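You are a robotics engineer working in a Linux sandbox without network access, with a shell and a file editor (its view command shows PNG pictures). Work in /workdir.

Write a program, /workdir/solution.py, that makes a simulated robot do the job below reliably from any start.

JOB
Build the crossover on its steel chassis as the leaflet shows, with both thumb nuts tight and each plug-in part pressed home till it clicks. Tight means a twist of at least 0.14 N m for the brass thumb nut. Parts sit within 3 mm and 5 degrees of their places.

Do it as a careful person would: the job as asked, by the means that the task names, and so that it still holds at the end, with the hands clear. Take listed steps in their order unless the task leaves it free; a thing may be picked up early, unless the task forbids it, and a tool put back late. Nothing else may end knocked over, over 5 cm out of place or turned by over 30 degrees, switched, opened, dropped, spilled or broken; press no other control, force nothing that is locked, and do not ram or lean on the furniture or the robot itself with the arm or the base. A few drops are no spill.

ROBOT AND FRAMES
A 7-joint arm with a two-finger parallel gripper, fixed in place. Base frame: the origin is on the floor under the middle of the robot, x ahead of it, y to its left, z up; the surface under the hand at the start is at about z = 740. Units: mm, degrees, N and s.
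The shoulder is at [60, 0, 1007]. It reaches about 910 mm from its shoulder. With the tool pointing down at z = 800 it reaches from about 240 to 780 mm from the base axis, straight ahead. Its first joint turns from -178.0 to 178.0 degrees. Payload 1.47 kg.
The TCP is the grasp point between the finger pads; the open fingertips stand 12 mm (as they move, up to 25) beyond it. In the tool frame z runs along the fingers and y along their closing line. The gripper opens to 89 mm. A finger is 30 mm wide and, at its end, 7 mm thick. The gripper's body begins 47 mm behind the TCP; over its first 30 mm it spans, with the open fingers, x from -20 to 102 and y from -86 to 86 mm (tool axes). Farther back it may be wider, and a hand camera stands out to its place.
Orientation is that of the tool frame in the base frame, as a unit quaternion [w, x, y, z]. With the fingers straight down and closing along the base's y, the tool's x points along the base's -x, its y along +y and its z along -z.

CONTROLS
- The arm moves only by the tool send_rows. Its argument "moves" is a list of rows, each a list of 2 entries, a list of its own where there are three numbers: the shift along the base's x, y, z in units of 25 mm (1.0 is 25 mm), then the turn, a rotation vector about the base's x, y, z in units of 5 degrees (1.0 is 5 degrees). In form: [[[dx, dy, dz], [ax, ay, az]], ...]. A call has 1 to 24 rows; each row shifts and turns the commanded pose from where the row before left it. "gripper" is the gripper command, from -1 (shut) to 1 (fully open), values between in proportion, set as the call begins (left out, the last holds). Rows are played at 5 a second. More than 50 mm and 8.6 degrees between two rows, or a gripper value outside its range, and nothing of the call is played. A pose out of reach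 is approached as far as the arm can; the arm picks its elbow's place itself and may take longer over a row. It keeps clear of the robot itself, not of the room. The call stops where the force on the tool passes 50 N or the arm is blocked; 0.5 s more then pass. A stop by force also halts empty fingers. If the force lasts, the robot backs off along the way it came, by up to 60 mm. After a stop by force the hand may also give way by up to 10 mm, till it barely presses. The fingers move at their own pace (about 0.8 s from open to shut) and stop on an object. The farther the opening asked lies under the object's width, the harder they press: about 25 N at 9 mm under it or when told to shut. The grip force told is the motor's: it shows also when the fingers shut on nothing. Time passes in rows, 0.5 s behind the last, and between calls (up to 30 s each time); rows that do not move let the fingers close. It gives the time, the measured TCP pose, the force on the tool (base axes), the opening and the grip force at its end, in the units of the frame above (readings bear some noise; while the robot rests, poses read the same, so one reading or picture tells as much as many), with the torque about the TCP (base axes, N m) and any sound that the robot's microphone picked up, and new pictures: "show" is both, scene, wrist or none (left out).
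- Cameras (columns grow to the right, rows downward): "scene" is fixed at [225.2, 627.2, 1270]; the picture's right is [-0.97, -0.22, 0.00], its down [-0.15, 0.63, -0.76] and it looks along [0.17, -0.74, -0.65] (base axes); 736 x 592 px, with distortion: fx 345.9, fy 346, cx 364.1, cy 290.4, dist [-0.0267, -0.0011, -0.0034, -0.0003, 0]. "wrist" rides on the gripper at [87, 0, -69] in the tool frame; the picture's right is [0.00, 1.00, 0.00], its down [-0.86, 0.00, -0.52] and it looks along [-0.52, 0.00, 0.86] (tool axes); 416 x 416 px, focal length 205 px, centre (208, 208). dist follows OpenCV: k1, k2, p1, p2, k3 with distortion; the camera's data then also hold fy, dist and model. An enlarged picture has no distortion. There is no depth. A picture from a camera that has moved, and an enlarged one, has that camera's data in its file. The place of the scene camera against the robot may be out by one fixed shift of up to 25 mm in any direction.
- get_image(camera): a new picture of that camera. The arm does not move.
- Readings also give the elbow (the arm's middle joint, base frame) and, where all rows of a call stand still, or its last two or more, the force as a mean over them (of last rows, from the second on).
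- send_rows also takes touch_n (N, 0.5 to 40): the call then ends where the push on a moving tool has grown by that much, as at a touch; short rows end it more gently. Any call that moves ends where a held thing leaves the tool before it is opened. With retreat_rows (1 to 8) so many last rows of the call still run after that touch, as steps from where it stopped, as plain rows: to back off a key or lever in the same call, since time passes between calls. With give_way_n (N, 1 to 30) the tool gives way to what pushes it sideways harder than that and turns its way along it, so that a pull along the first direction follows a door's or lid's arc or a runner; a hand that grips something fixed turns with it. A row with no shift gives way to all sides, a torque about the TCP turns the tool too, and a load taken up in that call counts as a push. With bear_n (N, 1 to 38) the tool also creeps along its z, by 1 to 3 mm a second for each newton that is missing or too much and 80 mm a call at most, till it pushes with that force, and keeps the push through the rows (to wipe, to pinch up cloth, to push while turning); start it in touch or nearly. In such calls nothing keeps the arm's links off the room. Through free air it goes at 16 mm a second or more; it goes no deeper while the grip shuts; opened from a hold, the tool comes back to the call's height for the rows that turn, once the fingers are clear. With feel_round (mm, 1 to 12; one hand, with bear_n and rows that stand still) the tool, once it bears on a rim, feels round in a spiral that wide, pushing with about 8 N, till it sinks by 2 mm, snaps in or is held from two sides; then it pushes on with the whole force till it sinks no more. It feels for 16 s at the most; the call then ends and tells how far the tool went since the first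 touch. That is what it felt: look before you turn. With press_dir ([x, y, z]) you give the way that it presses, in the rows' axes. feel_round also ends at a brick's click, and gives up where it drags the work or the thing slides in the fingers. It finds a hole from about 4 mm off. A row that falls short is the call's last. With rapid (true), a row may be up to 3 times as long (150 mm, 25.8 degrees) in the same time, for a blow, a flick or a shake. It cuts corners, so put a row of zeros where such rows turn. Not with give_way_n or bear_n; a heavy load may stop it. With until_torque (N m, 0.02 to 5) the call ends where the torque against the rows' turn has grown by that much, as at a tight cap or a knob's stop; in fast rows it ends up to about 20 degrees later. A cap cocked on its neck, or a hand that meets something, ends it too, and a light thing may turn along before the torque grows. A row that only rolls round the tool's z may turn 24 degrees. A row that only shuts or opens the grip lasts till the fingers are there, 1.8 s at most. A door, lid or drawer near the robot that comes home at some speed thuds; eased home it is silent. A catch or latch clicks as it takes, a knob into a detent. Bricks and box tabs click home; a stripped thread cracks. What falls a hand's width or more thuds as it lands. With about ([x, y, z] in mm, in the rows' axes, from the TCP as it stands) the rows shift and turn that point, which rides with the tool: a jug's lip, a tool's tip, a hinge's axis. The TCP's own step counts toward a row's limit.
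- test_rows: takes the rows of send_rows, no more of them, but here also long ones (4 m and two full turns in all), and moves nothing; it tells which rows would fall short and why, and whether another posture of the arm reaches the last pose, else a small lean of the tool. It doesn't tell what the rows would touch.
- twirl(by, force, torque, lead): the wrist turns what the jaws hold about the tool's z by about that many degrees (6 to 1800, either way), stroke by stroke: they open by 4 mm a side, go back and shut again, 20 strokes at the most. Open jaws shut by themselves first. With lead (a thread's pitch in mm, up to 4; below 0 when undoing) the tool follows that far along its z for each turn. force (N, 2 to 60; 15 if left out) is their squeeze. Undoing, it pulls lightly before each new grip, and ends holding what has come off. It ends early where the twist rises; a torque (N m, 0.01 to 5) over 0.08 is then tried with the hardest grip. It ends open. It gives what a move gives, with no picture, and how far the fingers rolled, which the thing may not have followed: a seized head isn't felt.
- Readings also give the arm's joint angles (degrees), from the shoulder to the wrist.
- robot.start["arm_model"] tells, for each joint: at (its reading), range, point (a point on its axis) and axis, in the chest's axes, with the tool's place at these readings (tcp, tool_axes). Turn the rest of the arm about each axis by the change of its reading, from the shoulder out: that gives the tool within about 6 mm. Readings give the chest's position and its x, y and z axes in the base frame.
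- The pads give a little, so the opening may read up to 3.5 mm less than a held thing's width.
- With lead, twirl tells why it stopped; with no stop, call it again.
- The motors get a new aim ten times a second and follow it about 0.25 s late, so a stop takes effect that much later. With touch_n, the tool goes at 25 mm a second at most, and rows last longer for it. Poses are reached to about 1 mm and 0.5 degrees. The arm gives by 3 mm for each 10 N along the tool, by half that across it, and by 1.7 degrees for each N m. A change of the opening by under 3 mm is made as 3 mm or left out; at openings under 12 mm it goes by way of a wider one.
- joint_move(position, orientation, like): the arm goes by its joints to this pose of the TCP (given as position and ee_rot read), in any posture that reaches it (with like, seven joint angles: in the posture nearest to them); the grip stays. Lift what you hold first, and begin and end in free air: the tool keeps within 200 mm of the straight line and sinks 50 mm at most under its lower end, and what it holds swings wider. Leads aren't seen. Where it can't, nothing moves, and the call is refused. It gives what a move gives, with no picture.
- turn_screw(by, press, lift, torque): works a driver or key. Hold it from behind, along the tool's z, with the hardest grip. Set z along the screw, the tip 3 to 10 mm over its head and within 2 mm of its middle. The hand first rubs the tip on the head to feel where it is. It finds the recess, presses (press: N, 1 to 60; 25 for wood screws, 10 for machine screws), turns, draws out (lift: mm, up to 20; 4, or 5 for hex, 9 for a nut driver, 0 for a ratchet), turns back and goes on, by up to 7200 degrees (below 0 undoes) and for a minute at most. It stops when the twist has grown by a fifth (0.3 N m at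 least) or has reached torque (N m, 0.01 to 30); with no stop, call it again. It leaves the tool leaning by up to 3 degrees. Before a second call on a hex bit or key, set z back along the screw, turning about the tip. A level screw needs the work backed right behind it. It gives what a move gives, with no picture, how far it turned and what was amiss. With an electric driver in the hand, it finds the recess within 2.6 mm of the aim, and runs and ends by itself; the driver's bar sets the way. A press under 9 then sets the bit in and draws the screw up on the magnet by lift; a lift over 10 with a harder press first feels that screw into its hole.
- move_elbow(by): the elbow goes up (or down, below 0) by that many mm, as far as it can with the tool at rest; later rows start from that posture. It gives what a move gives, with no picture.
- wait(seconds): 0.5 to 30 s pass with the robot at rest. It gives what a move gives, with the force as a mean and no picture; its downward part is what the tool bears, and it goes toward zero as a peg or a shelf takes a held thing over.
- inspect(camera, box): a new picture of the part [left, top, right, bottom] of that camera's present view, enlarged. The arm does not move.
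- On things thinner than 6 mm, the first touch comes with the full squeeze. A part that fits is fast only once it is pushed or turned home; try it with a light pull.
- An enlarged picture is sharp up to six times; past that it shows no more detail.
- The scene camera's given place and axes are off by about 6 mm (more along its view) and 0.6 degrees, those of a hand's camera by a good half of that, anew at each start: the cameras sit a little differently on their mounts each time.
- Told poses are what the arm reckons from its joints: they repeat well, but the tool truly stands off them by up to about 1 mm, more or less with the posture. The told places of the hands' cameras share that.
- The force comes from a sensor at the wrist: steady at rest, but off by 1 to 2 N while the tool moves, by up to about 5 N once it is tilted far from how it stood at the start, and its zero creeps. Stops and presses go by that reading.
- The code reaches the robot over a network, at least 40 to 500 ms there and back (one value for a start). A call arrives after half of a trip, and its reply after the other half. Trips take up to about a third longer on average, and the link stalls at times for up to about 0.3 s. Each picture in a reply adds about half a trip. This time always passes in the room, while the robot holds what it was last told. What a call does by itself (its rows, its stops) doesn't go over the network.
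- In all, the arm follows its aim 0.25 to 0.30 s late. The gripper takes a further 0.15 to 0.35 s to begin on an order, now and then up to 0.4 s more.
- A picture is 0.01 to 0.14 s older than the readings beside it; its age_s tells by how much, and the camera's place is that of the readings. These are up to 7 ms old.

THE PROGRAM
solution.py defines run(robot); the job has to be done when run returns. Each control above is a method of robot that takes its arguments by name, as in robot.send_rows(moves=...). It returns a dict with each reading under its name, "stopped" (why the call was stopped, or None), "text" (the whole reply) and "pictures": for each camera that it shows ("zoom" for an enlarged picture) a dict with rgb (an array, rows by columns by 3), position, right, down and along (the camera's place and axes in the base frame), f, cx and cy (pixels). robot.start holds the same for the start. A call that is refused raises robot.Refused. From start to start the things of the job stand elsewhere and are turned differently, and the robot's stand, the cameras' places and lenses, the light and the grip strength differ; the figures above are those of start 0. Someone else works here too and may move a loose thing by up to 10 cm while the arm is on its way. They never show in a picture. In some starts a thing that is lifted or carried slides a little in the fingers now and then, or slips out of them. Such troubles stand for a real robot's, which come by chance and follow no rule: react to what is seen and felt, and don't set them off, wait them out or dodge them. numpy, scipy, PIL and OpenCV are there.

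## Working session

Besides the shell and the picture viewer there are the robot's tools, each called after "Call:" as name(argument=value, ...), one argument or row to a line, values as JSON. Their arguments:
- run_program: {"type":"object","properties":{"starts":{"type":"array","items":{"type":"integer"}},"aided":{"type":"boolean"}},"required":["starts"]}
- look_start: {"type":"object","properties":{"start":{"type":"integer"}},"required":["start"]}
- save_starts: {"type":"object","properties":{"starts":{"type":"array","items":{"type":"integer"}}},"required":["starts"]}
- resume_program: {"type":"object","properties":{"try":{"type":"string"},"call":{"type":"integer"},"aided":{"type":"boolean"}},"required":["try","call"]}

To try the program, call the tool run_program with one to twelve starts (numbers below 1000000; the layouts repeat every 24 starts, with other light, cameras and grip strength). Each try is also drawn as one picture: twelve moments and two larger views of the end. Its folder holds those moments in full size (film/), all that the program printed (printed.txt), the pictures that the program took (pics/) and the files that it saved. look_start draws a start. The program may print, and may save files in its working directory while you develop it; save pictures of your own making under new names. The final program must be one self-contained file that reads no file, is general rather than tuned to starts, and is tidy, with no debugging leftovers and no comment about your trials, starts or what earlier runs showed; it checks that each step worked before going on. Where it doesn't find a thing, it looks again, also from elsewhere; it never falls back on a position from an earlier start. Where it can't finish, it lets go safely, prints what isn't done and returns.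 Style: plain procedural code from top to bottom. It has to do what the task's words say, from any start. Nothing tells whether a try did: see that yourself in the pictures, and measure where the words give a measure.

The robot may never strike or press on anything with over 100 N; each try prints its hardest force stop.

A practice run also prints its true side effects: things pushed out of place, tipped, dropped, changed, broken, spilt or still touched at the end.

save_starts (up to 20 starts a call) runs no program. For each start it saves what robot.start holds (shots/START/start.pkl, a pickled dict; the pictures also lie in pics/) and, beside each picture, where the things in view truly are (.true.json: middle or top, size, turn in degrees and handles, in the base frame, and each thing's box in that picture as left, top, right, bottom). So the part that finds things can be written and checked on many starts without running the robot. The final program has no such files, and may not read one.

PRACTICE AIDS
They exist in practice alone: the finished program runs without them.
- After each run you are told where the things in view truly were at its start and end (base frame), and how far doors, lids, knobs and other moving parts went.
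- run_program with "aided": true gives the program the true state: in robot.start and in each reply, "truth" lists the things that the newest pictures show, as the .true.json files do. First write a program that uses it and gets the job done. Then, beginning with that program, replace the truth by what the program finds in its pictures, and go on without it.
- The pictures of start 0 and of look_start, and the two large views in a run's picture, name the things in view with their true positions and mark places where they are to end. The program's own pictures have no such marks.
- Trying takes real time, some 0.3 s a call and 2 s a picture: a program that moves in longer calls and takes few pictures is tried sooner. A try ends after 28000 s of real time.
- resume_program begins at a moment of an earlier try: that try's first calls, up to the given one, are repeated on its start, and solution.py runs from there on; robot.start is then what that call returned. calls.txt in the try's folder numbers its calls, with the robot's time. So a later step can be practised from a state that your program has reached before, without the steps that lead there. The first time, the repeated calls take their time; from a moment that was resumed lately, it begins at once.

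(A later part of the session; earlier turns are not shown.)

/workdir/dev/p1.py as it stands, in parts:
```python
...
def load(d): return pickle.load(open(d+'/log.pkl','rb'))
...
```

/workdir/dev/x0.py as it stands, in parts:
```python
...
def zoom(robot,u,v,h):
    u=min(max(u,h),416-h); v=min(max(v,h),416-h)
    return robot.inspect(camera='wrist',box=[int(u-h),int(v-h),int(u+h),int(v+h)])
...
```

Call:
run_program(
  starts=[20,21,22,23,192,195,197,201,204,208,210,211],
)

```text
start 20: the program ran to its end; ended at 1632 s after 883 calls; force stops 0; side effects: none; picture: runs/027_start20/film.png
truly, at the start (base frame, mm): crossover chassis middle [665.0, 120.0, 770.0], turned -90.0 degrees; nylon spacer middle [554.0, 508.0, 754.0], turned -85.0 degrees; nylon spacer middle [407.0, 366.0, 746.0], turned 174.0 degrees; nylon spacer middle [580.0, 337.0, 754.0], turned -89.0 degrees; circuit board middle [671.0, 379.0, 772.0], turned -29.0 degrees; large copper coil middle [776.0, -51.0, 760.0], turned 179.0 degrees; small copper coil middle [761.0, -156.0, 757.0], turned 115.0 degrees; brass thumb nut middle [679.0, -85.0, 754.0], turned -68.0 degrees; brass thumb nut middle [550.0, -288.0, 750.0], turned -30.0 degrees; can capacitor middle [799.0, -248.0, 757.0], turned 59.0 degrees; can capacitor middle [516.0, -207.0, 750.0], turned 180.0 degrees; film capacitor middle [617.0, -136.0, 757.0], turned 52.0 degrees; film capacitor middle [586.0, -224.0, 755.0], turned 147.0 degrees; ceramic resistor middle [534.0, -91.0, 750.0], turned -95.0 degrees; ceramic resistor middle [534.0, -156.0, 746.0], turned 87.0 degrees; terminal plug middle [688.0, -220.0, 756.0], turned -170.0 degrees
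truly, at the end (base frame, mm): crossover chassis middle [641.0, 121.0, 770.0], turned -100.0 degrees; nylon spacer middle [600.0, 234.0, 757.0], turned 150.0 degrees; circuit board middle [642.0, 121.0, 775.0], turned -100.0 degrees; large copper coil middle [678.0, 186.0, 779.0], turned 72.0 degrees; small copper coil middle [607.0, 51.0, 777.0], turned -177.0 degrees; brass thumb nut middle [678.0, 185.0, 798.0], turned -83.0 degrees; brass thumb nut middle [607.0, 50.0, 793.0], turned -52.0 degrees; can capacitor middle [680.0, 84.0, 787.0], turned -148.0 degrees; can capacitor middle [668.0, 41.0, 783.0], turned -59.0 degrees; film capacitor middle [689.0, 129.0, 781.0], turned 80.0 degrees; film capacitor middle [593.0, 105.0, 779.0], turned 81.0 degrees; ceramic resistor middle [630.0, 196.0, 777.0], turned 80.0 degrees; ceramic resistor middle [599.0, 198.0, 777.0], turned -100.0 degrees; terminal plug middle [601.0, 149.0, 778.0], turned 80.0 degrees; circuit board rest middle [664.0, 413.0, 750.0], turned -89.0 degrees; crossover leaflet middle [947.0, 225.0, 873.0], turned -89.0 degrees
Setback: a swing was cut short: the held thing left the tool; the commanded pose is now the measured one.
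The crossover is built.

start 21: the program ran to its end; ended at 1892 s after 921 calls; force stops 0; side effects: none; picture: runs/027_start21/film.png
truly, at the start (base frame, mm): crossover chassis middle [641.0, 139.0, 770.0], turned 180.0 degrees; nylon spacer middle [535.0, 487.0, 746.0], turned -20.0 degrees; nylon spacer middle [525.0, 272.0, 746.0], turned 121.0 degrees; circuit board middle [505.0, 351.0, 764.0], turned -150.0 degrees; large copper coil middle [763.0, -42.0, 760.0], turned 53.0 degrees; small copper coil middle [780.0, -236.0, 757.0], turned -173.0 degrees; brass thumb nut middle [778.0, -158.0, 754.0], turned -105.0 degrees; brass thumb nut middle [613.0, -294.0, 746.0], turned -88.0 degrees; can capacitor middle [648.0, -79.0, 761.0], turned 22.0 degrees; can capacitor middle [523.0, -215.0, 750.0], turned 175.0 degrees; film capacitor middle [636.0, -167.0, 757.0], turned 88.0 degrees; film capacitor middle [585.0, -217.0, 755.0], turned -87.0 degrees; ceramic resistor middle [687.0, -194.0, 754.0], turned 167.0 degrees; ceramic resistor middle [660.0, -122.0, 754.0], turned -179.0 degrees; terminal plug middle [521.0, -131.0, 748.0], turned -170.0 degrees; blue shorts middle [453.0, -443.0, 830.0], its own corners (two of the hem, then the upper outer ends) [[473.0, -399.0, 807.0], [324.0, -417.0, 765.0], [343.0, -512.0, 773.0], [486.0, -519.0, 764.0]], the middle of its top edge [385.0, -455.0, 780.0], 18% lying open
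truly, at the end (base frame, mm): crossover chassis middle [607.0, 135.0, 770.0], turned -175.0 degrees; nylon spacer middle [707.0, 204.0, 757.0], turned 159.0 degrees; circuit board middle [607.0, 135.0, 775.0], turned -175.0 degrees; large copper coil middle [679.0, 117.0, 779.0], turned 88.0 degrees; small copper coil middle [530.0, 151.0, 777.0], turned -151.0 degrees; brass thumb nut middle [530.0, 151.0, 793.0], turned 111.0 degrees; brass thumb nut middle [679.0, 116.0, 798.0], turned -171.0 degrees; can capacitor middle [581.0, 89.0, 787.0], turned -123.0 degrees; can capacitor middle [537.0, 89.0, 783.0], turned 77.0 degrees; film capacitor middle [627.0, 92.0, 781.0], turned 5.0 degrees; film capacitor middle [579.0, 178.0, 779.0], turned 5.0 degrees; ceramic resistor middle [677.0, 166.0, 777.0], turned 5.0 degrees; ceramic resistor middle [670.0, 196.0, 777.0], turned 5.0 degrees; terminal plug middle [623.0, 182.0, 778.0], turned 5.0 degrees; circuit board rest middle [665.0, 410.0, 750.0], turned -90.0 degrees; crossover leaflet middle [932.0, 76.0, 873.0], turned -87.0 degrees
Setback: a swing was cut short: the held thing left the tool; the commanded pose is now the measured one.
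Setback: a swing was cut short: the held thing left the tool; the commanded pose is now the measured one.
Setback: a move was cut short: stopped in row 4: the held thing left the tool; the commanded pose is now the measured one.
Setback: the black can is no longer there.
Setback: the black can is not where it was.
Setback: a swing was cut short: the held thing left the tool; the commanded pose is now the measured one.
The crossover is built.

start 22: the program ran to its end; ended at 1649 s after 870 calls; force stops 0; side effects: none; picture: runs/027_start22/film.png
truly, at the start (base frame, mm): crossover chassis middle [736.0, 117.0, 770.0], turned -88.0 degrees; nylon spacer middle [563.0, 456.0, 746.0], turned -110.0 degrees; nylon spacer middle [712.0, 511.0, 754.0], turned 150.0 degrees; nylon spacer middle [612.0, 216.0, 746.0], turned -132.0 degrees; circuit board middle [567.0, 360.0, 766.0], turned -17.0 degrees; large copper coil middle [696.0, -62.0, 760.0], turned -69.0 degrees; small copper coil middle [830.0, -161.0, 757.0], turned 2.0 degrees; brass thumb nut middle [847.0, -291.0, 746.0], turned -87.0 degrees; brass thumb nut middle [600.0, -277.0, 754.0], turned 41.0 degrees; can capacitor middle [853.0, -96.0, 757.0], turned 68.0 degrees; can capacitor middle [696.0, -246.0, 758.0], turned 20.0 degrees; film capacitor middle [682.0, -128.0, 757.0], turned -110.0 degrees; film capacitor middle [599.0, -139.0, 755.0], turned -161.0 degrees; ceramic resistor middle [613.0, -95.0, 754.0], turned -155.0 degrees; ceramic resistor middle [729.0, -189.0, 754.0], turned 38.0 degrees; terminal plug middle [489.0, -150.0, 748.0], turned 134.0 degrees
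truly, at the end (base frame, mm): crossover chassis middle [663.0, 106.0, 770.0], turned -92.0 degrees; circuit board middle [663.0, 106.0, 775.0], turned -92.0 degrees; large copper coil middle [691.0, 175.0, 779.0], turned -161.0 degrees; small copper coil middle [639.0, 32.0, 777.0], turned 75.0 degrees; brass thumb nut middle [690.0, 175.0, 798.0], turned -60.0 degrees; brass thumb nut middle [638.0, 31.0, 793.0], turned -21.0 degrees; can capacitor middle [706.0, 75.0, 787.0], turned -141.0 degrees; can capacitor middle [701.0, 31.0, 783.0], turned -13.0 degrees; film capacitor middle [709.0, 121.0, 781.0], turned 89.0 degrees; film capacitor middle [617.0, 83.0, 779.0], turned -92.0 degrees; ceramic resistor middle [641.0, 179.0, 777.0], turned 88.0 degrees; ceramic resistor middle [610.0, 176.0, 777.0], turned 88.0 degrees; terminal plug middle [619.0, 127.0, 778.0], turned -92.0 degrees; circuit board rest middle [706.0, 406.0, 750.0], turned -89.0 degrees; component board middle [715.0, -160.0, 744.0], turned -90.0 degrees; crossover leaflet middle [980.0, 114.0, 873.0], turned -87.0 degrees
The crossover is built.

start 23: the program ran to its end; ended at 1661 s after 791 calls; force stops 0; side effects: none; picture: runs/027_start23/film.png
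truly, at the start (base frame, mm): crossover chassis middle [608.0, 132.0, 770.0], turned -178.0 degrees; nylon spacer middle [493.0, 503.0, 746.0], turned 146.0 degrees; nylon spacer middle [584.0, 281.0, 754.0], turned -117.0 degrees; nylon spacer middle [647.0, 261.0, 746.0], turned -66.0 degrees; circuit board middle [595.0, 389.0, 772.0], turned 172.0 degrees; large copper coil middle [703.0, -24.0, 757.0], turned 37.0 degrees; small copper coil middle [714.0, -161.0, 757.0], turned 139.0 degrees; brass thumb nut middle [771.0, -278.0, 754.0], turned -179.0 degrees; brass thumb nut middle [695.0, -245.0, 754.0], turned -90.0 degrees; can capacitor middle [836.0, -147.0, 753.0], turned -139.0 degrees; can capacitor middle [585.0, -165.0, 758.0], turned 89.0 degrees; film capacitor middle [652.0, -247.0, 757.0], turned -154.0 degrees; film capacitor middle [529.0, -185.0, 752.0], turned 145.0 degrees; ceramic resistor middle [606.0, -108.0, 754.0], turned -123.0 degrees; ceramic resistor middle [533.0, -254.0, 750.0], turned -81.0 degrees; terminal plug middle [523.0, -103.0, 748.0], turned -77.0 degrees
truly, at the end (base frame, mm): crossover chassis middle [608.0, 132.0, 770.0], turned -178.0 degrees; nylon spacer middle [505.0, 69.0, 757.0], turned -152.0 degrees; nylon spacer middle [712.0, 196.0, 757.0], turned 66.0 degrees; circuit board middle [608.0, 133.0, 775.0], turned -178.0 degrees; large copper coil middle [679.0, 109.0, 779.0], turned -155.0 degrees; small copper coil middle [532.0, 153.0, 777.0], turned 156.0 degrees; brass thumb nut middle [679.0, 110.0, 798.0], turned 172.0 degrees; brass thumb nut middle [532.0, 152.0, 793.0], turned -104.0 degrees; can capacitor middle [579.0, 88.0, 787.0], turned 134.0 degrees; can capacitor middle [535.0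, 91.0, 783.0], turned -99.0 degrees; film capacitor middle [625.0, 89.0, 781.0], turned 2.0 degrees; film capacitor middle [582.0, 177.0, 779.0], turned 2.0 degrees; ceramic resistor middle [679.0, 159.0, 777.0], turned -179.0 degrees; ceramic resistor middle [674.0, 190.0, 777.0], turned 2.0 degrees; terminal plug middle [626.0, 179.0, 778.0], turned 1.0 degrees; circuit board rest middle [665.0, 410.0, 750.0], turned -90.0 degrees
Setback: a move was cut short: stopped in row 3: the held thing left the tool; the commanded pose is now the measured one.
The crossover is built.

start 192: the program ran to its end; ended at 1605 s after 854 calls; force stops 0; side effects: none; picture: runs/027_start192/film.png
truly, at the start (base frame, mm): crossover chassis middle [600.0, 127.0, 770.0], turned 11.0 degrees; nylon spacer middle [696.0, 490.0, 754.0], turned -6.0 degrees; nylon spacer middle [536.0, 353.0, 746.0], turned 178.0 degrees; nylon spacer middle [528.0, 266.0, 746.0], turned -168.0 degrees; circuit board middle [523.0, 415.0, 765.0], turned 16.0 degrees; large copper coil middle [766.0, -64.0, 760.0], turned 43.0 degrees; small copper coil middle [798.0, -175.0, 754.0], turned -166.0 degrees; brass thumb nut middle [724.0, -177.0, 754.0], turned 160.0 degrees; brass thumb nut middle [651.0, -292.0, 746.0], turned -123.0 degrees; can capacitor middle [584.0, 23.0, 753.0], turned -54.0 degrees; can capacitor middle [669.0, -243.0, 758.0], turned 76.0 degrees; film capacitor middle [594.0, -236.0, 757.0], turned 30.0 degrees; film capacitor middle [677.0, -146.0, 755.0], turned -161.0 degrees; ceramic resistor middle [574.0, -128.0, 754.0], turned -45.0 degrees; ceramic resistor middle [531.0, -216.0, 746.0], turned 102.0 degrees; terminal plug middle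 [571.0, -188.0, 756.0], turned -156.0 degrees
truly, at the end (base frame, mm): crossover chassis middle [600.0, 127.0, 770.0], turned 11.0 degrees; nylon spacer middle [509.0, 48.0, 757.0], turned -13.0 degrees; circuit board middle [601.0, 128.0, 775.0], turned 12.0 degrees; large copper coil middle [527.0, 138.0, 779.0], turned 58.0 degrees; small copper coil middle [678.0, 122.0, 777.0], turned -142.0 degrees; brass thumb nut middle [527.0, 138.0, 798.0], turned 154.0 degrees; brass thumb nut middle [678.0, 121.0, 793.0], turned 109.0 degrees; can capacitor middle [622.0, 177.0, 787.0], turned -117.0 degrees; can capacitor middle [665.0, 182.0, 783.0], turned -32.0 degrees; film capacitor middle [576.0, 169.0, 781.0], turned 12.0 degrees; film capacitor middle [633.0, 89.0, 779.0], turned 12.0 degrees; ceramic resistor middle [535.0, 90.0, 777.0], turned -169.0 degrees; ceramic resistor middle [545.0, 60.0, 777.0], turned 12.0 degrees; terminal plug middle [590.0, 80.0, 778.0], turned 11.0 degrees; component board middle [665.0, -160.0, 744.0], turned -90.0 degrees; crossover leaflet middle [937.0, 121.0, 873.0], turned -89.0 degrees
Setback: the spacer is no longer there.
Setback: the spacer is not where it was.
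Setback: the fingers met something at the spacer: stopped in row 12: the force on the tool changed by as much as was asked; the commanded pose now lies on the row's line, as far along as the tool got.
Setback: a move was cut short: stopped in row 1: the held thing left the tool; the commanded pose is now the measured one.
Setback: the yellow capacitor sits askew in the fingers.
The crossover is built.

start 195: the program ran to its end; ended at 1440 s after 759 calls; force stops 0; side effects: none; picture: runs/027_start195/film.png
truly, at the start (base frame, mm): crossover chassis middle [615.0, 236.0, 770.0], turned 90.0 degrees; nylon spacer middle [496.0, 468.0, 746.0], turned 179.0 degrees; nylon spacer middle [399.0, 557.0, 746.0], turned -55.0 degrees; circuit board middle [641.0, 516.0, 772.0], turned 67.0 degrees; large copper coil middle [763.0, 8.0, 760.0], turned 175.0 degrees; small copper coil middle [794.0, -75.0, 755.0], turned -28.0 degrees; brass thumb nut middle [762.0, -187.0, 750.0], turned -178.0 degrees; brass thumb nut middle [555.0, -179.0, 754.0], turned 132.0 degrees; can capacitor middle [696.0, 78.0, 757.0], turned 51.0 degrees; can capacitor middle [564.0, -10.0, 758.0], turned -48.0 degrees; film capacitor middle [631.0, -19.0, 757.0], turned -83.0 degrees; film capacitor middle [625.0, -145.0, 760.0], turned -90.0 degrees; ceramic resistor middle [541.0, -76.0, 754.0], turned 172.0 degrees; ceramic resistor middle [612.0, -83.0, 754.0], turned 100.0 degrees; terminal plug middle [525.0, -130.0, 748.0], turned -113.0 degrees; circuit board rest middle [665.0, 510.0, 750.0], turned -90.0 degrees
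truly, at the end (base frame, mm): crossover chassis middle [589.0, 221.0, 770.0], turned 82.0 degrees; circuit board middle [589.0, 221.0, 775.0], turned 82.0 degrees; large copper coil middle [555.0, 155.0, 779.0], turned -129.0 degrees; small copper coil middle [621.0, 293.0, 777.0], turned -140.0 degrees; brass thumb nut middle [555.0, 155.0, 798.0], turned -34.0 degrees; brass thumb nut middle [621.0, 292.0, 793.0], turned 168.0 degrees; can capacitor middle [549.0, 257.0, 787.0], turned -131.0 degrees; can capacitor middle [559.0, 300.0, 783.0], turned 159.0 degrees; film capacitor middle [542.0, 211.0, 781.0], turned -98.0 degrees; film capacitor middle [637.0, 239.0, 779.0], turned 83.0 degrees; ceramic resistor middle [603.0, 147.0, 777.0], turned -98.0 degrees; ceramic resistor middle [634.0, 146.0, 777.0], turned -97.0 degrees; terminal plug middle [631.0, 195.0, 778.0], turned 82.0 degrees; component board middle [665.0, -60.0, 744.0], turned -90.0 degrees; crossover leaflet middle [931.0, 254.0, 873.0], turned -88.0 degrees; circuit board rest middle [665.0, 510.0, 750.0], turned -90.0 degrees
Setback: a swing was cut short: the held thing left the tool; the commanded pose is now the measured one.
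The crossover is built.

start 197: the program ran to its end; ended at 1643 s after 797 calls; force stops 0; side effects: none; picture: runs/027_start197/film.png
truly, at the start (base frame, mm): crossover chassis middle [572.0, 132.0, 770.0], turned -154.0 degrees; nylon spacer middle [547.0, 454.0, 754.0], turned 26.0 degrees; nylon spacer middle [580.0, 529.0, 754.0], turned 121.0 degrees; nylon spacer middle [596.0, 298.0, 754.0], turned 53.0 degrees; nylon spacer middle [561.0, 366.0, 754.0], turned -105.0 degrees; circuit board middle [735.0, 418.0, 772.0], turned 1.0 degrees; large copper coil middle [761.0, -50.0, 760.0], turned 27.0 degrees; small copper coil middle [796.0, -169.0, 755.0], turned 30.0 degrees; brass thumb nut middle [724.0, -276.0, 754.0], turned 57.0 degrees; brass thumb nut middle [628.0, -288.0, 750.0], turned 173.0 degrees; can capacitor middle [677.0, -57.0, 761.0], turned -75.0 degrees; can capacitor middle [669.0, -217.0, 758.0], turned 45.0 degrees; film capacitor middle [527.0, -162.0, 753.0], turned 40.0 degrees; film capacitor middle [623.0, -221.0, 755.0], turned 1.0 degrees; ceramic resistor middle [529.0, -109.0, 751.0], turned -43.0 degrees; ceramic resistor middle [564.0, -213.0, 754.0], turned -144.0 degrees
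truly, at the end (base frame, mm): crossover chassis middle [572.0, 132.0, 770.0], turned -154.0 degrees; nylon spacer middle [639.0, 233.0, 757.0], turned -128.0 degrees; circuit board middle [572.0, 133.0, 775.0], turned -154.0 degrees; large copper coil middle [646.0, 142.0, 779.0], turned 39.0 degrees; small copper coil middle [495.0, 120.0, 777.0], turned 57.0 degrees; brass thumb nut middle [646.0, 141.0, 798.0], turned 73.0 degrees; brass thumb nut middle [495.0, 119.0, 793.0], turned 84.0 degrees; can capacitor middle [565.0, 81.0, 787.0], turned -120.0 degrees; can capacitor middle [524.0, 65.0, 783.0], turned 89.0 degrees; film capacitor middle [607.0, 100.0, 781.0], turned 27.0 degrees; film capacitor middle [531.0, 163.0, 779.0], turned 26.0 degrees; ceramic resistor middle [626.0, 187.0, 777.0], turned 26.0 degrees; ceramic resistor middle [609.0, 213.0, 777.0], turned 26.0 degrees; terminal plug middle [570.0, 182.0, 778.0], turned 26.0 degrees; circuit board rest middle [665.0, 410.0, 750.0], turned -90.0 degrees; crossover leaflet middle [942.0, 107.0, 873.0], turned -91.0 degrees
Setback: the black can has slipped out.
The crossover is built.

start 201: the program ran to its end; ended at 1906 s after 858 calls; force stops 0; side effects: none; picture: runs/027_start201/film.png
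truly, at the start (base frame, mm): crossover chassis middle [677.0, 132.0, 770.0], turned -93.0 degrees; nylon spacer middle [676.0, 516.0, 754.0], turned -30.0 degrees; nylon spacer middle [532.0, 533.0, 746.0], turned 53.0 degrees; nylon spacer middle [563.0, 365.0, 754.0], turned -11.0 degrees; nylon spacer middle [552.0, 243.0, 746.0], turned -10.0 degrees; circuit board middle [678.0, 385.0, 772.0], turned 7.0 degrees; large copper coil middle [701.0, -70.0, 760.0], turned -125.0 degrees; small copper coil middle [791.0, -160.0, 756.0], turned -127.0 degrees; brass thumb nut middle [714.0, -199.0, 754.0], turned -105.0 degrees; brass thumb nut middle [649.0, -275.0, 754.0], turned -15.0 degrees; can capacitor middle [783.0, -302.0, 753.0], turned -138.0 degrees; can capacitor middle [648.0, -139.0, 758.0], turned -44.0 degrees; film capacitor middle [549.0, -146.0, 757.0], turned 168.0 degrees; film capacitor middle [614.0, -212.0, 755.0], turned -15.0 degrees; ceramic resistor middle [590.0, -90.0, 757.0], turned -90.0 degrees; ceramic resistor middle [665.0, -202.0, 754.0], turned 180.0 degrees
truly, at the end (base frame, mm): crossover chassis middle [625.0, 123.0, 770.0], turned -111.0 degrees; nylon spacer middle [605.0, 243.0, 757.0], turned -104.0 degrees; circuit board middle [624.0, 123.0, 775.0], turned -111.0 degrees; large copper coil middle [673.0, 180.0, 779.0], turned 124.0 degrees; small copper coil middle [577.0, 61.0, 777.0], turned -75.0 degrees; brass thumb nut middle [673.0, 180.0, 798.0], turned -127.0 degrees; brass thumb nut middle [578.0, 61.0, 793.0], turned -18.0 degrees; can capacitor middle [655.0, 79.0, 787.0], turned 89.0 degrees; can capacitor middle [636.0, 40.0, 783.0], turned -142.0 degrees; film capacitor middle [672.0, 122.0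, 781.0], turned 69.0 degrees; film capacitor middle [574.0, 117.0, 779.0], turned 69.0 degrees; ceramic resistor middle [628.0, 199.0, 777.0], turned -110.0 degrees; ceramic resistor middle [597.0, 206.0, 777.0], turned 69.0 degrees; terminal plug middle [589.0, 158.0, 778.0], turned 70.0 degrees; circuit board rest middle [665.0, 410.0, 750.0], turned -90.0 degrees; crossover leaflet middle [918.0, 169.0, 873.0], turned -90.0 degrees
Setback: the fingers did not close on the spacer as they should.
Setback: the spacer is not where it was.
Setback: a move was cut short: stopped in row 4: the held thing left the tool; the commanded pose is now the measured one.
Setback: a swing was cut short: the held thing left the tool; the commanded pose is now the measured one.
Setback: a move was cut short: stopped in row 12: the held thing left the tool; the commanded pose is now the measured one.
The crossover is built.

start 204: the program ran to its end; ended at 1396 s after 706 calls; force stops 0; side effects: none; picture: runs/027_start204/film.png
truly, at the start (base frame, mm): crossover chassis middle [641.0, 72.0, 770.0], turned -85.0 degrees; nylon spacer middle [523.0, 397.0, 746.0], turned 69.0 degrees; nylon spacer middle [438.0, 416.0, 746.0], turned -61.0 degrees; nylon spacer middle [547.0, 293.0, 754.0], turned 129.0 degrees; nylon spacer middle [663.0, 246.0, 754.0], turned -123.0 degrees; circuit board middle [652.0, 373.0, 772.0], turned -15.0 degrees; large copper coil middle [756.0, -126.0, 760.0], turned -80.0 degrees; small copper coil middle [768.0, -243.0, 757.0], turned -48.0 degrees; brass thumb nut middle [774.0, -338.0, 750.0], turned 163.0 degrees; brass thumb nut middle [638.0, -328.0, 754.0], turned 129.0 degrees; can capacitor middle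 [680.0, -105.0, 761.0], turned -58.0 degrees; can capacitor middle [676.0, -170.0, 758.0], turned -3.0 degrees; film capacitor middle [524.0, -211.0, 753.0], turned -163.0 degrees; film capacitor middle [624.0, -260.0, 755.0], turned -60.0 degrees; ceramic resistor middle [590.0, -140.0, 757.0], turned -90.0 degrees; ceramic resistor middle [550.0, -139.0, 754.0], turned 87.0 degrees
truly, at the end (base frame, mm): crossover chassis middle [641.0, 71.0, 770.0], turned -85.0 degrees; nylon spacer middle [572.0, 170.0, 757.0], turned 44.0 degrees; circuit board middle [642.0, 71.0, 775.0], turned -85.0 degrees; large copper coil middle [660.0, 144.0, 779.0], turned 169.0 degrees; small copper coil middle [627.0, -6.0, 777.0], turned 50.0 degrees; brass thumb nut middle [660.0, 143.0, 798.0], turned 162.0 degrees; brass thumb nut middle [626.0, -5.0, 793.0], turned 45.0 degrees; can capacitor middle [688.0, 45.0, 787.0], turned -128.0 degrees; can capacitor middle [688.0, 1.0, 783.0], turned -116.0 degrees; film capacitor middle [685.0, 91.0, 781.0], turned -85.0 degrees; film capacitor middle [599.0, 43.0, 779.0], turned 95.0 degrees; ceramic resistor middle [611.0, 141.0, 777.0], turned -85.0 degrees; ceramic resistor middle [581.0, 134.0, 777.0], turned -85.0 degrees; terminal plug middle [595.0, 87.0, 778.0], turned 95.0 degrees; circuit board rest middle [665.0, 360.0, 750.0], turned -90.0 degrees; crossover leaflet middle [921.0, 9.0, 873.0], turned -90.0 degrees
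Setback: a swing was cut short: the held thing left the tool; the commanded pose is now the measured one.
Setback: the terminal plug is no longer there.
Setback: the terminal plug is not where it was.
The crossover is built.

start 208: the program ran to its end; ended at 1608 s after 866 calls; force stops 0; side effects: none; picture: runs/027_start208/film.png
truly, at the start (base frame, mm): crossover chassis middle [693.0, 70.0, 770.0], turned -90.0 degrees; nylon spacer middle [537.0, 306.0, 746.0], turned 12.0 degrees; nylon spacer middle [544.0, 219.0, 746.0], turned 110.0 degrees; circuit board middle [527.0, 376.0, 769.0], turned -16.0 degrees; large copper coil middle [740.0, -135.0, 760.0], turned -90.0 degrees; small copper coil middle [761.0, -300.0, 757.0], turned -83.0 degrees; brass thumb nut middle [793.0, -253.0, 750.0], turned -5.0 degrees; can capacitor middle [638.0, -95.0, 761.0], turned 36.0 degrees; can capacitor middle [656.0, -190.0, 758.0], turned 5.0 degrees; film capacitor middle [532.0, -254.0, 754.0], turned 29.0 degrees; film capacitor middle [635.0, -149.0, 755.0], turned -122.0 degrees; ceramic resistor middle [614.0, -290.0, 754.0], turned 111.0 degrees; ceramic resistor middle [568.0, -169.0, 754.0], turned 45.0 degrees; terminal plug middle [675.0, -283.0, 756.0], turned -148.0 degrees; circuit board rest middle [665.0, 360.0, 750.0], turned -90.0 degrees
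truly, at the end (base frame, mm): crossover chassis middle [642.0, 68.0, 770.0], turned -91.0 degrees; circuit board middle [642.0, 69.0, 775.0], turned -91.0 degrees; large copper coil middle [668.0, 138.0, 779.0], turned 179.0 degrees; small copper coil middle [619.0, -6.0, 777.0], turned 9.0 degrees; brass thumb nut middle [619.0, -6.0, 793.0], turned -47.0 degrees; brass thumb nut middle [668.0, 138.0, 798.0], turned -124.0 degrees; can capacitor middle [685.0, 38.0, 787.0], turned -131.0 degrees; can capacitor middle [680.0, -5.0, 783.0], turned -147.0 degrees; film capacitor middle [687.0, 84.0, 781.0], turned -91.0 degrees; film capacitor middle [596.0, 46.0, 779.0], turned 89.0 degrees; ceramic resistor middle [619.0, 141.0, 777.0], turned -90.0 degrees; ceramic resistor middle [588.0, 138.0, 777.0], turned -91.0 degrees; terminal plug middle [597.0, 90.0, 778.0], turned -91.0 degrees; circuit board rest middle [665.0, 360.0, 750.0], turned -90.0 degrees; crossover leaflet middle [923.0, 142.0, 873.0], turned -97.0 degrees; component board middle [665.0, -210.0, 744.0], turned -90.0 degrees
Setback: the spacer is no longer there.
Setback: the spacer is not where it was.
Setback: the black can is not where it was.
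The crossover is built.

start 210: the program ran to its end; ended at 902 s after 632 calls; force stops 0; side effects: none; picture: runs/027_start210/film.png
truly, at the start (base frame, mm): crossover chassis middle [599.0, 219.0, 770.0], turned 166.0 degrees; nylon spacer middle [481.0, 636.0, 746.0], turned 99.0 degrees; nylon spacer middle [549.0, 414.0, 754.0], turned -40.0 degrees; circuit board middle [507.0, 476.0, 768.0], turned 32.0 degrees; large copper coil middle [760.0, 4.0, 760.0], turned 28.0 degrees; small copper coil middle [741.0, -90.0, 757.0], turned 91.0 degrees; brass thumb nut middle [757.0, -192.0, 751.0], turned 180.0 degrees; brass thumb nut middle [658.0, -197.0, 746.0], turned 21.0 degrees; can capacitor middle [692.0, 33.0, 761.0], turned 41.0 degrees; can capacitor middle [608.0, -122.0, 758.0], turned -28.0 degrees; film capacitor middle [660.0, -95.0, 762.0], turned -90.0 degrees; film capacitor middle [551.0, -81.0, 755.0], turned 81.0 degrees; ceramic resistor middle [612.0, -21.0, 754.0], turned 25.0 degrees; ceramic resistor middle [528.0, -26.0, 746.0], turned -113.0 degrees; terminal plug middle [551.0, -135.0, 756.0], turned 153.0 degrees; blue shorts middle [453.0, -343.0, 830.0], its own corners (two of the hem, then the upper outer ends) [[473.0, -299.0, 807.0], [324.0, -316.0, 765.0], [343.0, -412.0, 773.0], [486.0, -419.0, 764.0]], the middle of its top edge [385.0, -355.0, 780.0], 18% lying open
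truly, at the end (base frame, mm): crossover chassis middle [569.0, 218.0, 770.0], turned 172.0 degrees; nylon spacer middle [457.0, 174.0, 757.0], turned 176.0 degrees; nylon spacer middle [682.0, 263.0, 757.0], turned -162.0 degrees; nylon spacer middle [654.0, 208.0, 757.0], turned 105.0 degrees; nylon spacer middle [474.0, 293.0, 757.0], turned -2.0 degrees; circuit board middle [398.0, -16.0, 752.0], turned -90.0 degrees; large copper coil middle [760.0, 4.0, 760.0], turned 28.0 degrees; small copper coil middle [741.0, -90.0, 757.0], turned 91.0 degrees; brass thumb nut middle [757.0, -192.0, 751.0], turned 180.0 degrees; brass thumb nut middle [658.0, -197.0, 746.0], turned 21.0 degrees; can capacitor middle [692.0, 33.0, 761.0], turned 41.0 degrees; can capacitor middle [608.0, -122.0, 758.0], turned -28.0 degrees; film capacitor middle [660.0, -95.0, 762.0], turned -90.0 degrees; film capacitor middle [551.0, -81.0, 755.0], turned 81.0 degrees; ceramic resistor middle [612.0, -21.0, 754.0], turned 25.0 degrees; ceramic resistor middle [528.0, -26.0, 746.0], turned -113.0 degrees
Setback: a swing was cut short: the held thing left the tool; the commanded pose is now the measured one.
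Setback: no spacer is to be seen.
Setback: no spacer is to be seen.
Setback: the spacer is not where it was.
Setback: no spacer is to be seen.
Setback: the fingers did not close on the spacer as they should.
Setback: the fingers did not close on the spacer as they should.
Setback: the spacer is not where it was.
Setback: the fingers did not close on the spacer as they should.
Setback: the fingers did not close on the spacer as they should.
Not done: spacer, board, large coil, small coil, nut, nut, blue can, black can, yellow capacitor, red capacitor, white resistor, grey resistor, terminal plug

start 211: the program ran to its end; ended at 1724 s after 785 calls; force stops 0; side effects: none; picture: runs/027_start211/film.png
truly, at the start (base frame, mm): crossover chassis middle [762.0, 161.0, 770.0], turned 97.0 degrees; nylon spacer middle [529.0, 549.0, 746.0], turned 106.0 degrees; nylon spacer middle [517.0, 420.0, 746.0], turned -70.0 degrees; nylon spacer middle [693.0, 322.0, 749.0], turned -105.0 degrees; nylon spacer middle [592.0, 319.0, 746.0], turned -157.0 degrees; circuit board middle [656.0, 466.0, 769.0], turned 92.0 degrees; large copper coil middle [774.0, -45.0, 760.0], turned -96.0 degrees; small copper coil middle [841.0, -132.0, 756.0], turned 68.0 degrees; brass thumb nut middle [843.0, -219.0, 750.0], turned 52.0 degrees; brass thumb nut middle [688.0, -226.0, 754.0], turned 123.0 degrees; can capacitor middle [720.0, -30.0, 768.0], turned -90.0 degrees; can capacitor middle [517.0, -113.0, 750.0], turned 175.0 degrees; film capacitor middle [577.0, -172.0, 749.0], turned 87.0 degrees; film capacitor middle [697.0, -184.0, 755.0], turned -175.0 degrees; ceramic resistor middle [648.0, -59.0, 754.0], turned 51.0 degrees; ceramic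 resistor middle [706.0, -146.0, 754.0], turned 157.0 degrees
truly, at the end (base frame, mm): crossover chassis middle [638.0, 155.0, 770.0], turned 85.0 degrees; circuit board middle [637.0, 156.0, 775.0], turned 85.0 degrees; large copper coil middle [607.0, 88.0, 779.0], turned -31.0 degrees; small copper coil middle [665.0, 229.0, 777.0], turned -21.0 degrees; brass thumb nut middle [666.0, 228.0, 793.0], turned 86.0 degrees; brass thumb nut middle [607.0, 87.0, 798.0], turned 102.0 degrees; can capacitor middle [596.0, 189.0, 787.0], turned -80.0 degrees; can capacitor middle [603.0, 233.0, 783.0], turned -11.0 degrees; film capacitor middle [591.0, 143.0, 781.0], turned 86.0 degrees; film capacitor middle [684.0, 176.0, 779.0], turned -95.0 degrees; ceramic resistor middle [655.0, 82.0, 777.0], turned 86.0 degrees; ceramic resistor middle [687.0, 84.0, 777.0], turned 86.0 degrees; terminal plug middle [681.0, 132.0, 778.0], turned 86.0 degrees; component board middle [715.0, -110.0, 744.0], turned -90.0 degrees; crossover leaflet middle [995.0, 117.0, 873.0], turned -92.0 degrees; circuit board rest middle [715.0, 460.0, 750.0], turned -90.0 degrees
The crossover is built.
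```

```bash
cd /workdir; ls runs/027_start210; grep -n -i 'left the tool' runs/027_start210/calls.txt | cut -c1-250; sed -n 1,3p runs/027_start210/calls.txt | cut -c1-300; ls runs/027_start210/pics | wc -l; cat runs/027_start210/pics/$(ls runs/027_start210/pics | grep json | tail -1)
```

```text
calls.txt
film
film.png
pics
printed.txt
solution.py
1 3.2 s joint_move
2 4.1 s send_rows
3 4.2 s inspect
494
{"position": [371.1, 126.8, 890.4], "right": [1.0, 0.0012, 0.002], "down": [-0.0, -0.852, 0.5236], "along": [0.0022, -0.5236, -0.852], "f": 1201.6, "cx": 193.4, "cy": 193.4, "age_s": 0.111}
```

View /workdir/runs/027_start210/film.png

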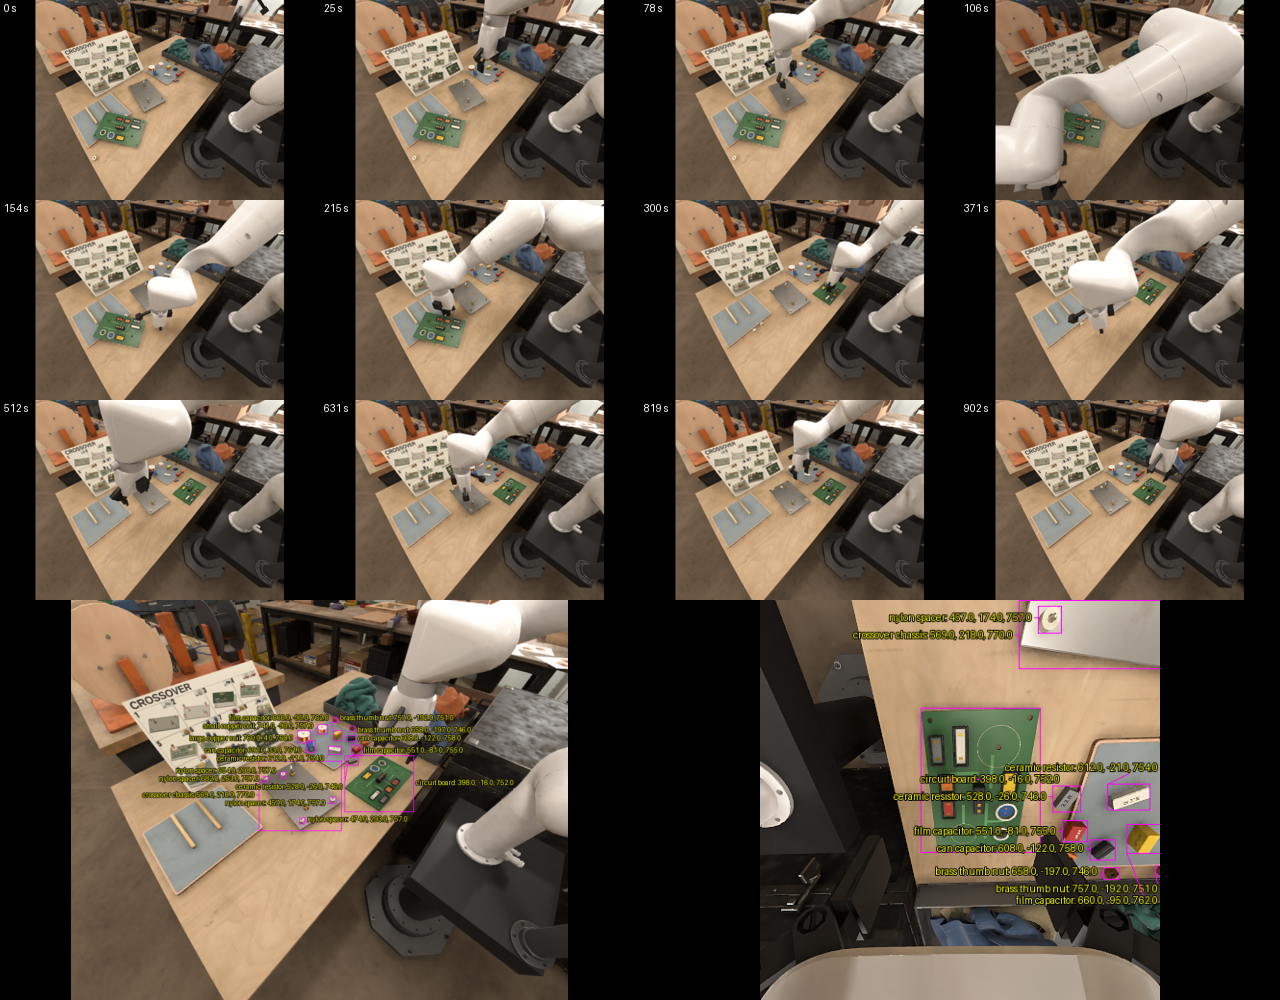

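```bash
cd /workdir && sed -n 1,175p src/c_fit.py | grep -v '^$' | head -190; sed -n '/^# Colours/,$p' src/b_models.py; cat > /tmp/p.py <<'E'
import glob,json,numpy as np,cv2
P=np.array([654,208,757.]); out=[]
for f in sorted(glob.glob('/workdir/runs/027_start210/pics/*zoom.json')):
    j=json.load(open(f)); d=P-j['position']; z=d@j['along']
    if z<=0: continue
    u,v=j['cx']+j['f']*(d@j['right'])/z,j['cy']+j['f']*(d@j['down'])/z
    im=cv2.imread(f[:-4]+'png')
    if 0<u<im.shape[1] and 0<v<im.shape[0]: out.append((f.split('/')[-1][:3],round(z),round(j['f']),int(u),int(v)))
print(out)
E
python3 /tmp/p.py
```

```text
# ---------------------------------------------------------------- fitting models to pictures
def project(view, points):
    c = (points - view.T[:3, 3]) @ view.T[:3, :3]
    return c[..., :2] / np.maximum(c[..., 2:], 1e-3) * view.f + view.centre
def sample(image, pixels):
    pixels = np.float32(pixels).reshape(len(pixels), -1, 2)
    return cv2.remap(image, pixels, None, cv2.INTER_LINEAR, borderMode=cv2.BORDER_REPLICATE)
def in_picture(view, pixels, border=3):
    return ((pixels > border) & (pixels < np.array(view.rgb.shape[1::-1]) - 1 - border)).all(-1)
def outline(shape, T, view, others=()):
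    """The edge points that a view shows of a thing: places, pixels and unit normals in the picture."""
    eye = apply(inverse(T), view.T[:3, 3])
    edges = shape.edges
    to_eye = unit(eye - edges[:, 0])
    edges = edges[np.maximum((edges[:, 2] * to_eye).sum(1), (edges[:, 3] * to_eye).sum(1)) > 0.08]
    points, along = [edges[:, 0]], [edges[:, 1]]
    for x, y, low, high, diameter in shape.tubes:
        flat = (eye - (x, y, 0)) * (1, 1, 0)
        if np.linalg.norm(flat) > diameter + 0.25 * abs(eye[2]):
            heights = np.arange(low + 1, high - 0.5, 2.0)[:, None]
            for side in (-1, 1):
                out = turn(Z, side * np.degrees(np.arccos(diameter / 2 / np.linalg.norm(flat)))) @ unit(flat)
                points.append(out * diameter / 2 + (x, y, 0) + heights * Z)
                along.append(np.tile(Z, (len(heights), 1)))
    points, along = np.concatenate(points), np.concatenate(along) @ T[:3, :3].T
    shown = ~hidden(shape.solids, eye, points) if len(shape.solids) > 1 else np.ones(len(points), bool)
    points = apply(T, points)
    pixels = project(view, points)
    shown &= in_picture(view, pixels)
    shown[shown] = ~hidden(others, view.T[:3, 3], points[shown])
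    shown[shown] = sample(view.masked, pixels[shown])[:, 0] == 0 if shown.any() else []
    way = unit(project(view, points + 0.1 * along) - pixels)
    return points[shown], pixels[shown], np.stack([-way[:, 1], way[:, 0]], 1)[shown]
def find_edges(view, pixels, normals, reach):
    """Looks along each normal for the likeliest edge; gives its offset in pixels and its quality."""
    steps = np.arange(-np.ceil(reach) - 2, np.ceil(reach) + 2.1)
    lines = pixels[:, None] + steps[None, :, None] * normals[:, None]
    gx, gy = sample(view.gx, lines), sample(view.gy, lines)
    nx, ny = normals[:, None, 0:1], normals[:, None, 1:2]
    across = np.linalg.norm(gx * nx + gy * ny, axis=2)
    aside = np.linalg.norm(gx * ny - gy * nx, axis=2)
    left, mid, right = across[:, :-2], across[:, 1:-1], across[:, 2:]
    offset = steps[1:-1] + np.clip(0.5 * (right - left) / np.maximum(2 * mid - left - right, 1e-6), -0.5, 0.5)
    clean = np.maximum(mid - aside[:, 1:-1], 0) ** 2
    quality = clean / (clean + view.grain ** 2) * ((mid >= left) & (mid >= right))
    best = np.argmax(quality * np.exp(-(offset / reach) ** 2) * mid ** 0.2, axis=1)
    rows = np.arange(len(pixels))
    return offset[rows, best], quality[rows, best]
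def edge_equations(shape, T, view, reach, others):
    """For each edge point: where it is, which way a shift shows, the shift seen (mm), and a weight."""
    points, pixels, normals = outline(shape, T, view, others)
    if len(points) < 4:
        return np.zeros((0, 3)), np.zeros((0, 3)), np.zeros(0), np.zeros(0)
    c = (points - view.T[:3, 3]) @ view.T[:3, :3]
    scale = c[:, 2] / view.f
    reach = max(reach, 1.3 * np.median(scale))
    offset, quality = find_edges(view, pixels, normals, reach / np.median(scale))
    ways = np.c_[normals, -(normals * c[:, :2]).sum(1) / c[:, 2]] @ view.T[:3, :3].T
    shift = offset * scale
    return points, ways, shift, quality / (1 + (2 * shift / reach) ** 2) ** 2
def fit(shape, T, views, reaches=(4, 3, 2, 1.4, 1, 0.7, 0.5), slack=(5, 5, 5, 20, 20, 20), others=()):
    """Moves a model onto the edges in the views; slack tells how far it may be off, in mm and degrees.
    Gives the pose and the share of the model's edges that the pictures bear out."""
    stiffness = 0.5 / np.r_[slack[:3], np.radians(slack[3:])] ** 2
    gone, support = np.zeros(6), 0.0
    for reach in reaches:
        found = [edge_equations(shape, T, view, reach, others) for view in views]
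        points, ways, shift, weight = (np.concatenate(part) for part in zip(*found))
        if len(points) < 8:
            return T, 0.0
        J = np.c_[ways, np.cross(points - T[:3, 3], ways)]
        H = (J.T * weight) @ J
        step = np.linalg.solve(H * (1 + 0.01 * np.eye(6)) + np.diag(stiffness), J.T @ (weight * shift) - stiffness * gone)
        T, gone, support = nudged(T, step), gone + step, weight.mean()
    return T, support
def polish(shape, T, views, slack, others):
    """Fits a large thing again from all round a pose, so that it does not stay caught on the wrong edges."""
    best = fit(shape, T, views, (4, 3, 2, 1.4, 1, 0.8, 0.8), slack, others)
    for _ in range(4 * (best[1] < 0.55)):
        guesses = [shifted(best[0], shift) for shift in compass(3, 6) + [3 * Z, -3 * Z] * (slack[2] > 1)]
        other = max((fit(shape, guess, views, (3, 2, 1.4, 1, 0.8, 0.8), slack, others) for guess in guesses), key=lambda f: f[1])
        if other[1] < best[1] + 0.01:
            break
        best = other
    return best
def attitudes(shape):
    """A coarse choice of all the ways in which a part may lie."""
    if not shape.is_round:
        faces = np.eye(3), turn(X, 90), turn(Y, 90)
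        leans = [np.eye(3)] + [turn(axis, by) for axis in (X, Y) for by in (-17, 17)]
        return [turn(Z, yaw) @ lean @ face for face in faces for lean in leans for yaw in range(0, 180, 15)]
    rings = [(0, 1), (20, 6), (42, 10), (66, 16), (79, 20), (90, 24)]
    if len(shape.solids) > 1:
        rings += [(115, 14), (150, 8), (180, 1)]
    return [turn(Z, 360 * i / n) @ turn(Y, tilt) for tilt, n in rings for i in range(n)]
def edge_maps(view, shrink):
    """How strong an edge lies at each pixel of the shrunk picture, for each of eight directions."""
    rgb = cv2.resize(view.rgb, None, fx=shrink, fy=shrink, interpolation=cv2.INTER_AREA)
    gx, gy = cv2.Sobel(rgb, -1, 1, 0, scale=1 / 8), cv2.Sobel(rgb, -1, 0, 1, scale=1 / 8)
    maps = []
    for a in np.arange(8) * np.pi / 8:
        across = np.linalg.norm(gx * np.cos(a) + gy * np.sin(a), axis=2)
        clean = np.maximum(across - 1.5 * np.linalg.norm(gx * np.sin(a) - gy * np.cos(a), axis=2), 0)
        maps.append(cv2.GaussianBlur(cv2.dilate(np.float32(clean / (clean + 1.5 * view.grain)), np.ones((2, 2))), (0, 0), 0.7))
    return np.array(maps)
def search(shape, views, near, spread, floors, z_slack):
    """Tries a part in every attitude at every place within spread of near, lying at one of the heights floors.
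    Gives the likeliest poses, refined, each with its support."""
    steps = np.arange(-spread, spread + 0.1, 1.5)
    moves = np.array([(x, y, z - floors[0]) for x in steps for y in steps for z in floors])
    base, layers = np.r_[near[:2], floors[0] + shape.size.min() / 2], []
    for view in views:
        shrink = min(1.0, 1.3 * np.linalg.norm(view.T[:3, 3] - base) / view.f)
        shifts = np.rint((project(view, base + moves) - project(view, base)) * shrink).astype(int)
        pad = np.abs(shifts).max() + 1
        maps = np.pad(edge_maps(view, shrink), ((0, 0), (pad, pad), (pad, pad)), constant_values=0.2)
        layers.append((view, shrink, pad, maps, shifts @ (1, maps.shape[2])))
    found = [[] for _ in floors]
    for R in attitudes(shape):
        T, score = pose((*near[:2], floors[0] - underside(placed(pose(R=R), shape.solids))), R), np.zeros(len(moves))
        for view, shrink, pad, maps, shifts in layers:
            _, pixels, normals = (a[::2] for a in outline(shape, T, view))
            if len(pixels) > 4:
                u, v = np.rint((pixels.T + 0.5) * shrink - 0.5).astype(int) + pad
                way = np.rint(np.arctan2(normals[:, 1], normals[:, 0]) * 8 / np.pi).astype(int) % 8
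                score += maps.ravel()[np.ravel_multi_index((way, v, u), maps.shape)[:, None] + shifts].mean(0)
        for i, level in enumerate(found):
            best = score[i::len(floors)].argmax() * len(floors) + i
            level.append((score[best], shifted(T, moves[best])))
    return [fit(shape, T, views, (3, 2.5, 2, 1.5, 1.2, 1, 0.7, 0.5, 0.5), (3, 3, z_slack, 20, 20, 20))
            for level in found for _, T in sorted(level, key=lambda f: -f[0])[:8]]
def tone(rgb):
    red, green, blue = np.moveaxis(np.log(rgb + 4.0), -1, 0)
    return np.stack([red - green, green - blue, green], -1)
def likeness(tones, kind):
    middle, spread = np.float32(TONES[kind])
    return np.exp(-0.5 * (((tones - middle) / spread) ** 2).sum(-1))
def as_view(picture, offset, mount):
    """A picture made ready for fitting; offset and mount correct the camera's told pose."""
    axes = np.array([picture['right'], picture['down'], picture['along']]).T
    told = pose(picture['position'] - offset, Rotation.from_matrix(axes).as_matrix())
    rgb = cv2.GaussianBlur(np.float32(picture['rgb']), (0, 0), 0.8)
    gx, gy = cv2.Sobel(rgb, -1, 1, 0, scale=1 / 8), cv2.Sobel(rgb, -1, 0, 1, scale=1 / 8)
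    grain = max(2.0, 3 * float(np.median(np.linalg.norm(gx, axis=2))))
    return SimpleNamespace(told=told, T=told @ mount, f=picture['f'], rgb=rgb, gx=gx, gy=gy, grain=grain,
                           centre=np.array([picture['cx'], picture['cy']]) - 0.5,
                           masked=np.zeros(rgb.shape[:2], np.uint8))
# Colours against that of the bench's wood, as logarithms: red over green, green over blue, and
# brightness; then how far each may stray.
NEUTRAL, BLUE_GREY = ((-0.14, -0.21, 0.3), (0.035, 0.04, 0.6)), ((-0.21, -0.25, 0.0), (0.035, 0.04, 0.5))
WHITE = ((-0.135, -0.165, 0.45), (0.04, 0.045, 0.35))
TONES = {'wood': ((0, 0, 0), (0.05, 0.06, 0.35)), 'chassis': NEUTRAL, 'parts mat': BLUE_GREY, 'board rest': BLUE_GREY,
         'board': ((-0.42, 0.07, -0.4), (0.17, 0.13, 0.6)), 'large coil': WHITE, 'small coil': WHITE, 'white resistor': WHITE,
         'spacer': ((-0.12, -0.135, 0.38), (0.04, 0.05, 0.38)), 'nut': ((0.07, 0.5, -0.3), (0.12, 0.22, 1.0)),
         'blue can': ((-0.5, -0.65, -0.4), (0.22, 0.2, 0.8)), 'black can': ((-0.12, -0.21, -1.15), (0.08, 0.08, 0.55)),
         'yellow capacitor': ((0.02, 0.9, 0.2), (0.11, 0.4, 0.5)), 'red capacitor': ((0.75, -0.15, -0.6), (0.4, 0.14, 0.8)),
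         'grey resistor': ((-0.155, -0.21, -0.22), (0.025, 0.03, 0.35)), 'terminal plug': ((0.42, 0.42, -0.2), (0.19, 0.32, 0.6))}
[('018', 349, 356, 86, 306), ('020', 349, 356, 270, 307), ('030', 247, 356, 165, 4), ('064', 179, 327, 269, 125), ('066', 181, 318, 206, 105), ('079', 156, 331, 221, 10), ('081', 175, 317, 331, 69), ('127', 141, 267, 101, 245), ('291', 329, 356, 113, 240), ('293', 327, 356, 266, 238), ('297', 171, 496, 57, 354), ('308', 168, 632, 25, 357), ('320', 356, 356, 177, 339), ('322', 356, 356, 357, 295), ('326', 273, 356, 288, 68), ('329', 274, 356, 54, 68), ('364', 306, 356, 69, 338), ('366', 306, 356, 277, 337), ('375', 227, 356, 161, 37), ('415', 356, 356, 43, 339), ('418', 357, 356, 221, 340), ('420', 355, 356, 403, 293), ('424', 273, 356, 346, 68), ('426', 273, 356, 112, 66), ('451', 188, 530, 43, 382), ('521', 306, 356, 172, 338), ('523', 305, 356, 384, 285), ('527', 228, 356, 303, 38), ('529', 228, 356, 21, 39), ('570', 355, 356, 87, 340), ('572', 356, 356, 266, 338), ('578', 274, 356, 403, 68), ('580', 273, 356, 170, 67)]
```

```bash
cd /workdir && cat > /tmp/q.py <<'E'
import cv2,numpy as np,sys
L=[('291',113,240),('293',266,238),('326',288,68),('329',54,68),('364',69,338),('375',161,37),('424',346,68),('527',303,38)]
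ims=[]
for n,u,v in L:
    im=cv2.imread(f'/workdir/runs/027_start210/pics/{n}_zoom.png'); im=cv2.resize(im,(416,416)); cv2.circle(im,(u,v),22,(255,0,255),1); cv2.putText(im,n,(5,20),0,0.7,(0,255,255),2); ims.append(im)
cv2.imwrite('/tmp/m.png',np.vstack([np.hstack(ims[:4]),np.hstack(ims[4:])]))
E
python3 /tmp/q.py; sed -n 280,325p runs/027_start210/calls.txt | tr '\n' ';'
```

```text
280 448.6 s joint_move;281 448.8 s inspect;282 450.3 s joint_move;283 450.4 s inspect;284 452.0 s joint_move;285 452.1 s inspect;286 454.3 s joint_move;287 454.4 s inspect;288 456.8 s joint_move;289 456.9 s inspect;290 458.3 s joint_move;291 458.4 s inspect;292 459.9 s joint_move;293 460.0 s inspect;294 461.4 s joint_move;295 461.6 s inspect;296 463.1 s joint_move;297 463.2 s inspect;298 473.5 s joint_move;299 473.6 s inspect;300 475.0 s send_rows;301 475.2 s inspect;302 476.7 s send_rows;303 476.8 s inspect;304 479.1 s send_rows;305 479.2 s inspect;306 481.8 s joint_move;307 481.9 s inspect;308 484.3 s joint_move;309 484.6 s inspect;310 485.8 s send_rows;311 485.9 s inspect;312 487.4 s joint_move;313 487.6 s inspect;314 490.2 s joint_move;315 490.3 s inspect;316 493.0 s joint_move;317 493.1 s inspect;318 496.8 s joint_move;319 496.9 s inspect;320 500.1 s joint_move;321 500.2 s inspect;322 502.5 s joint_move;323 502.6 s inspect;324 504.4 s joint_move;325 504.5 s inspect;
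```

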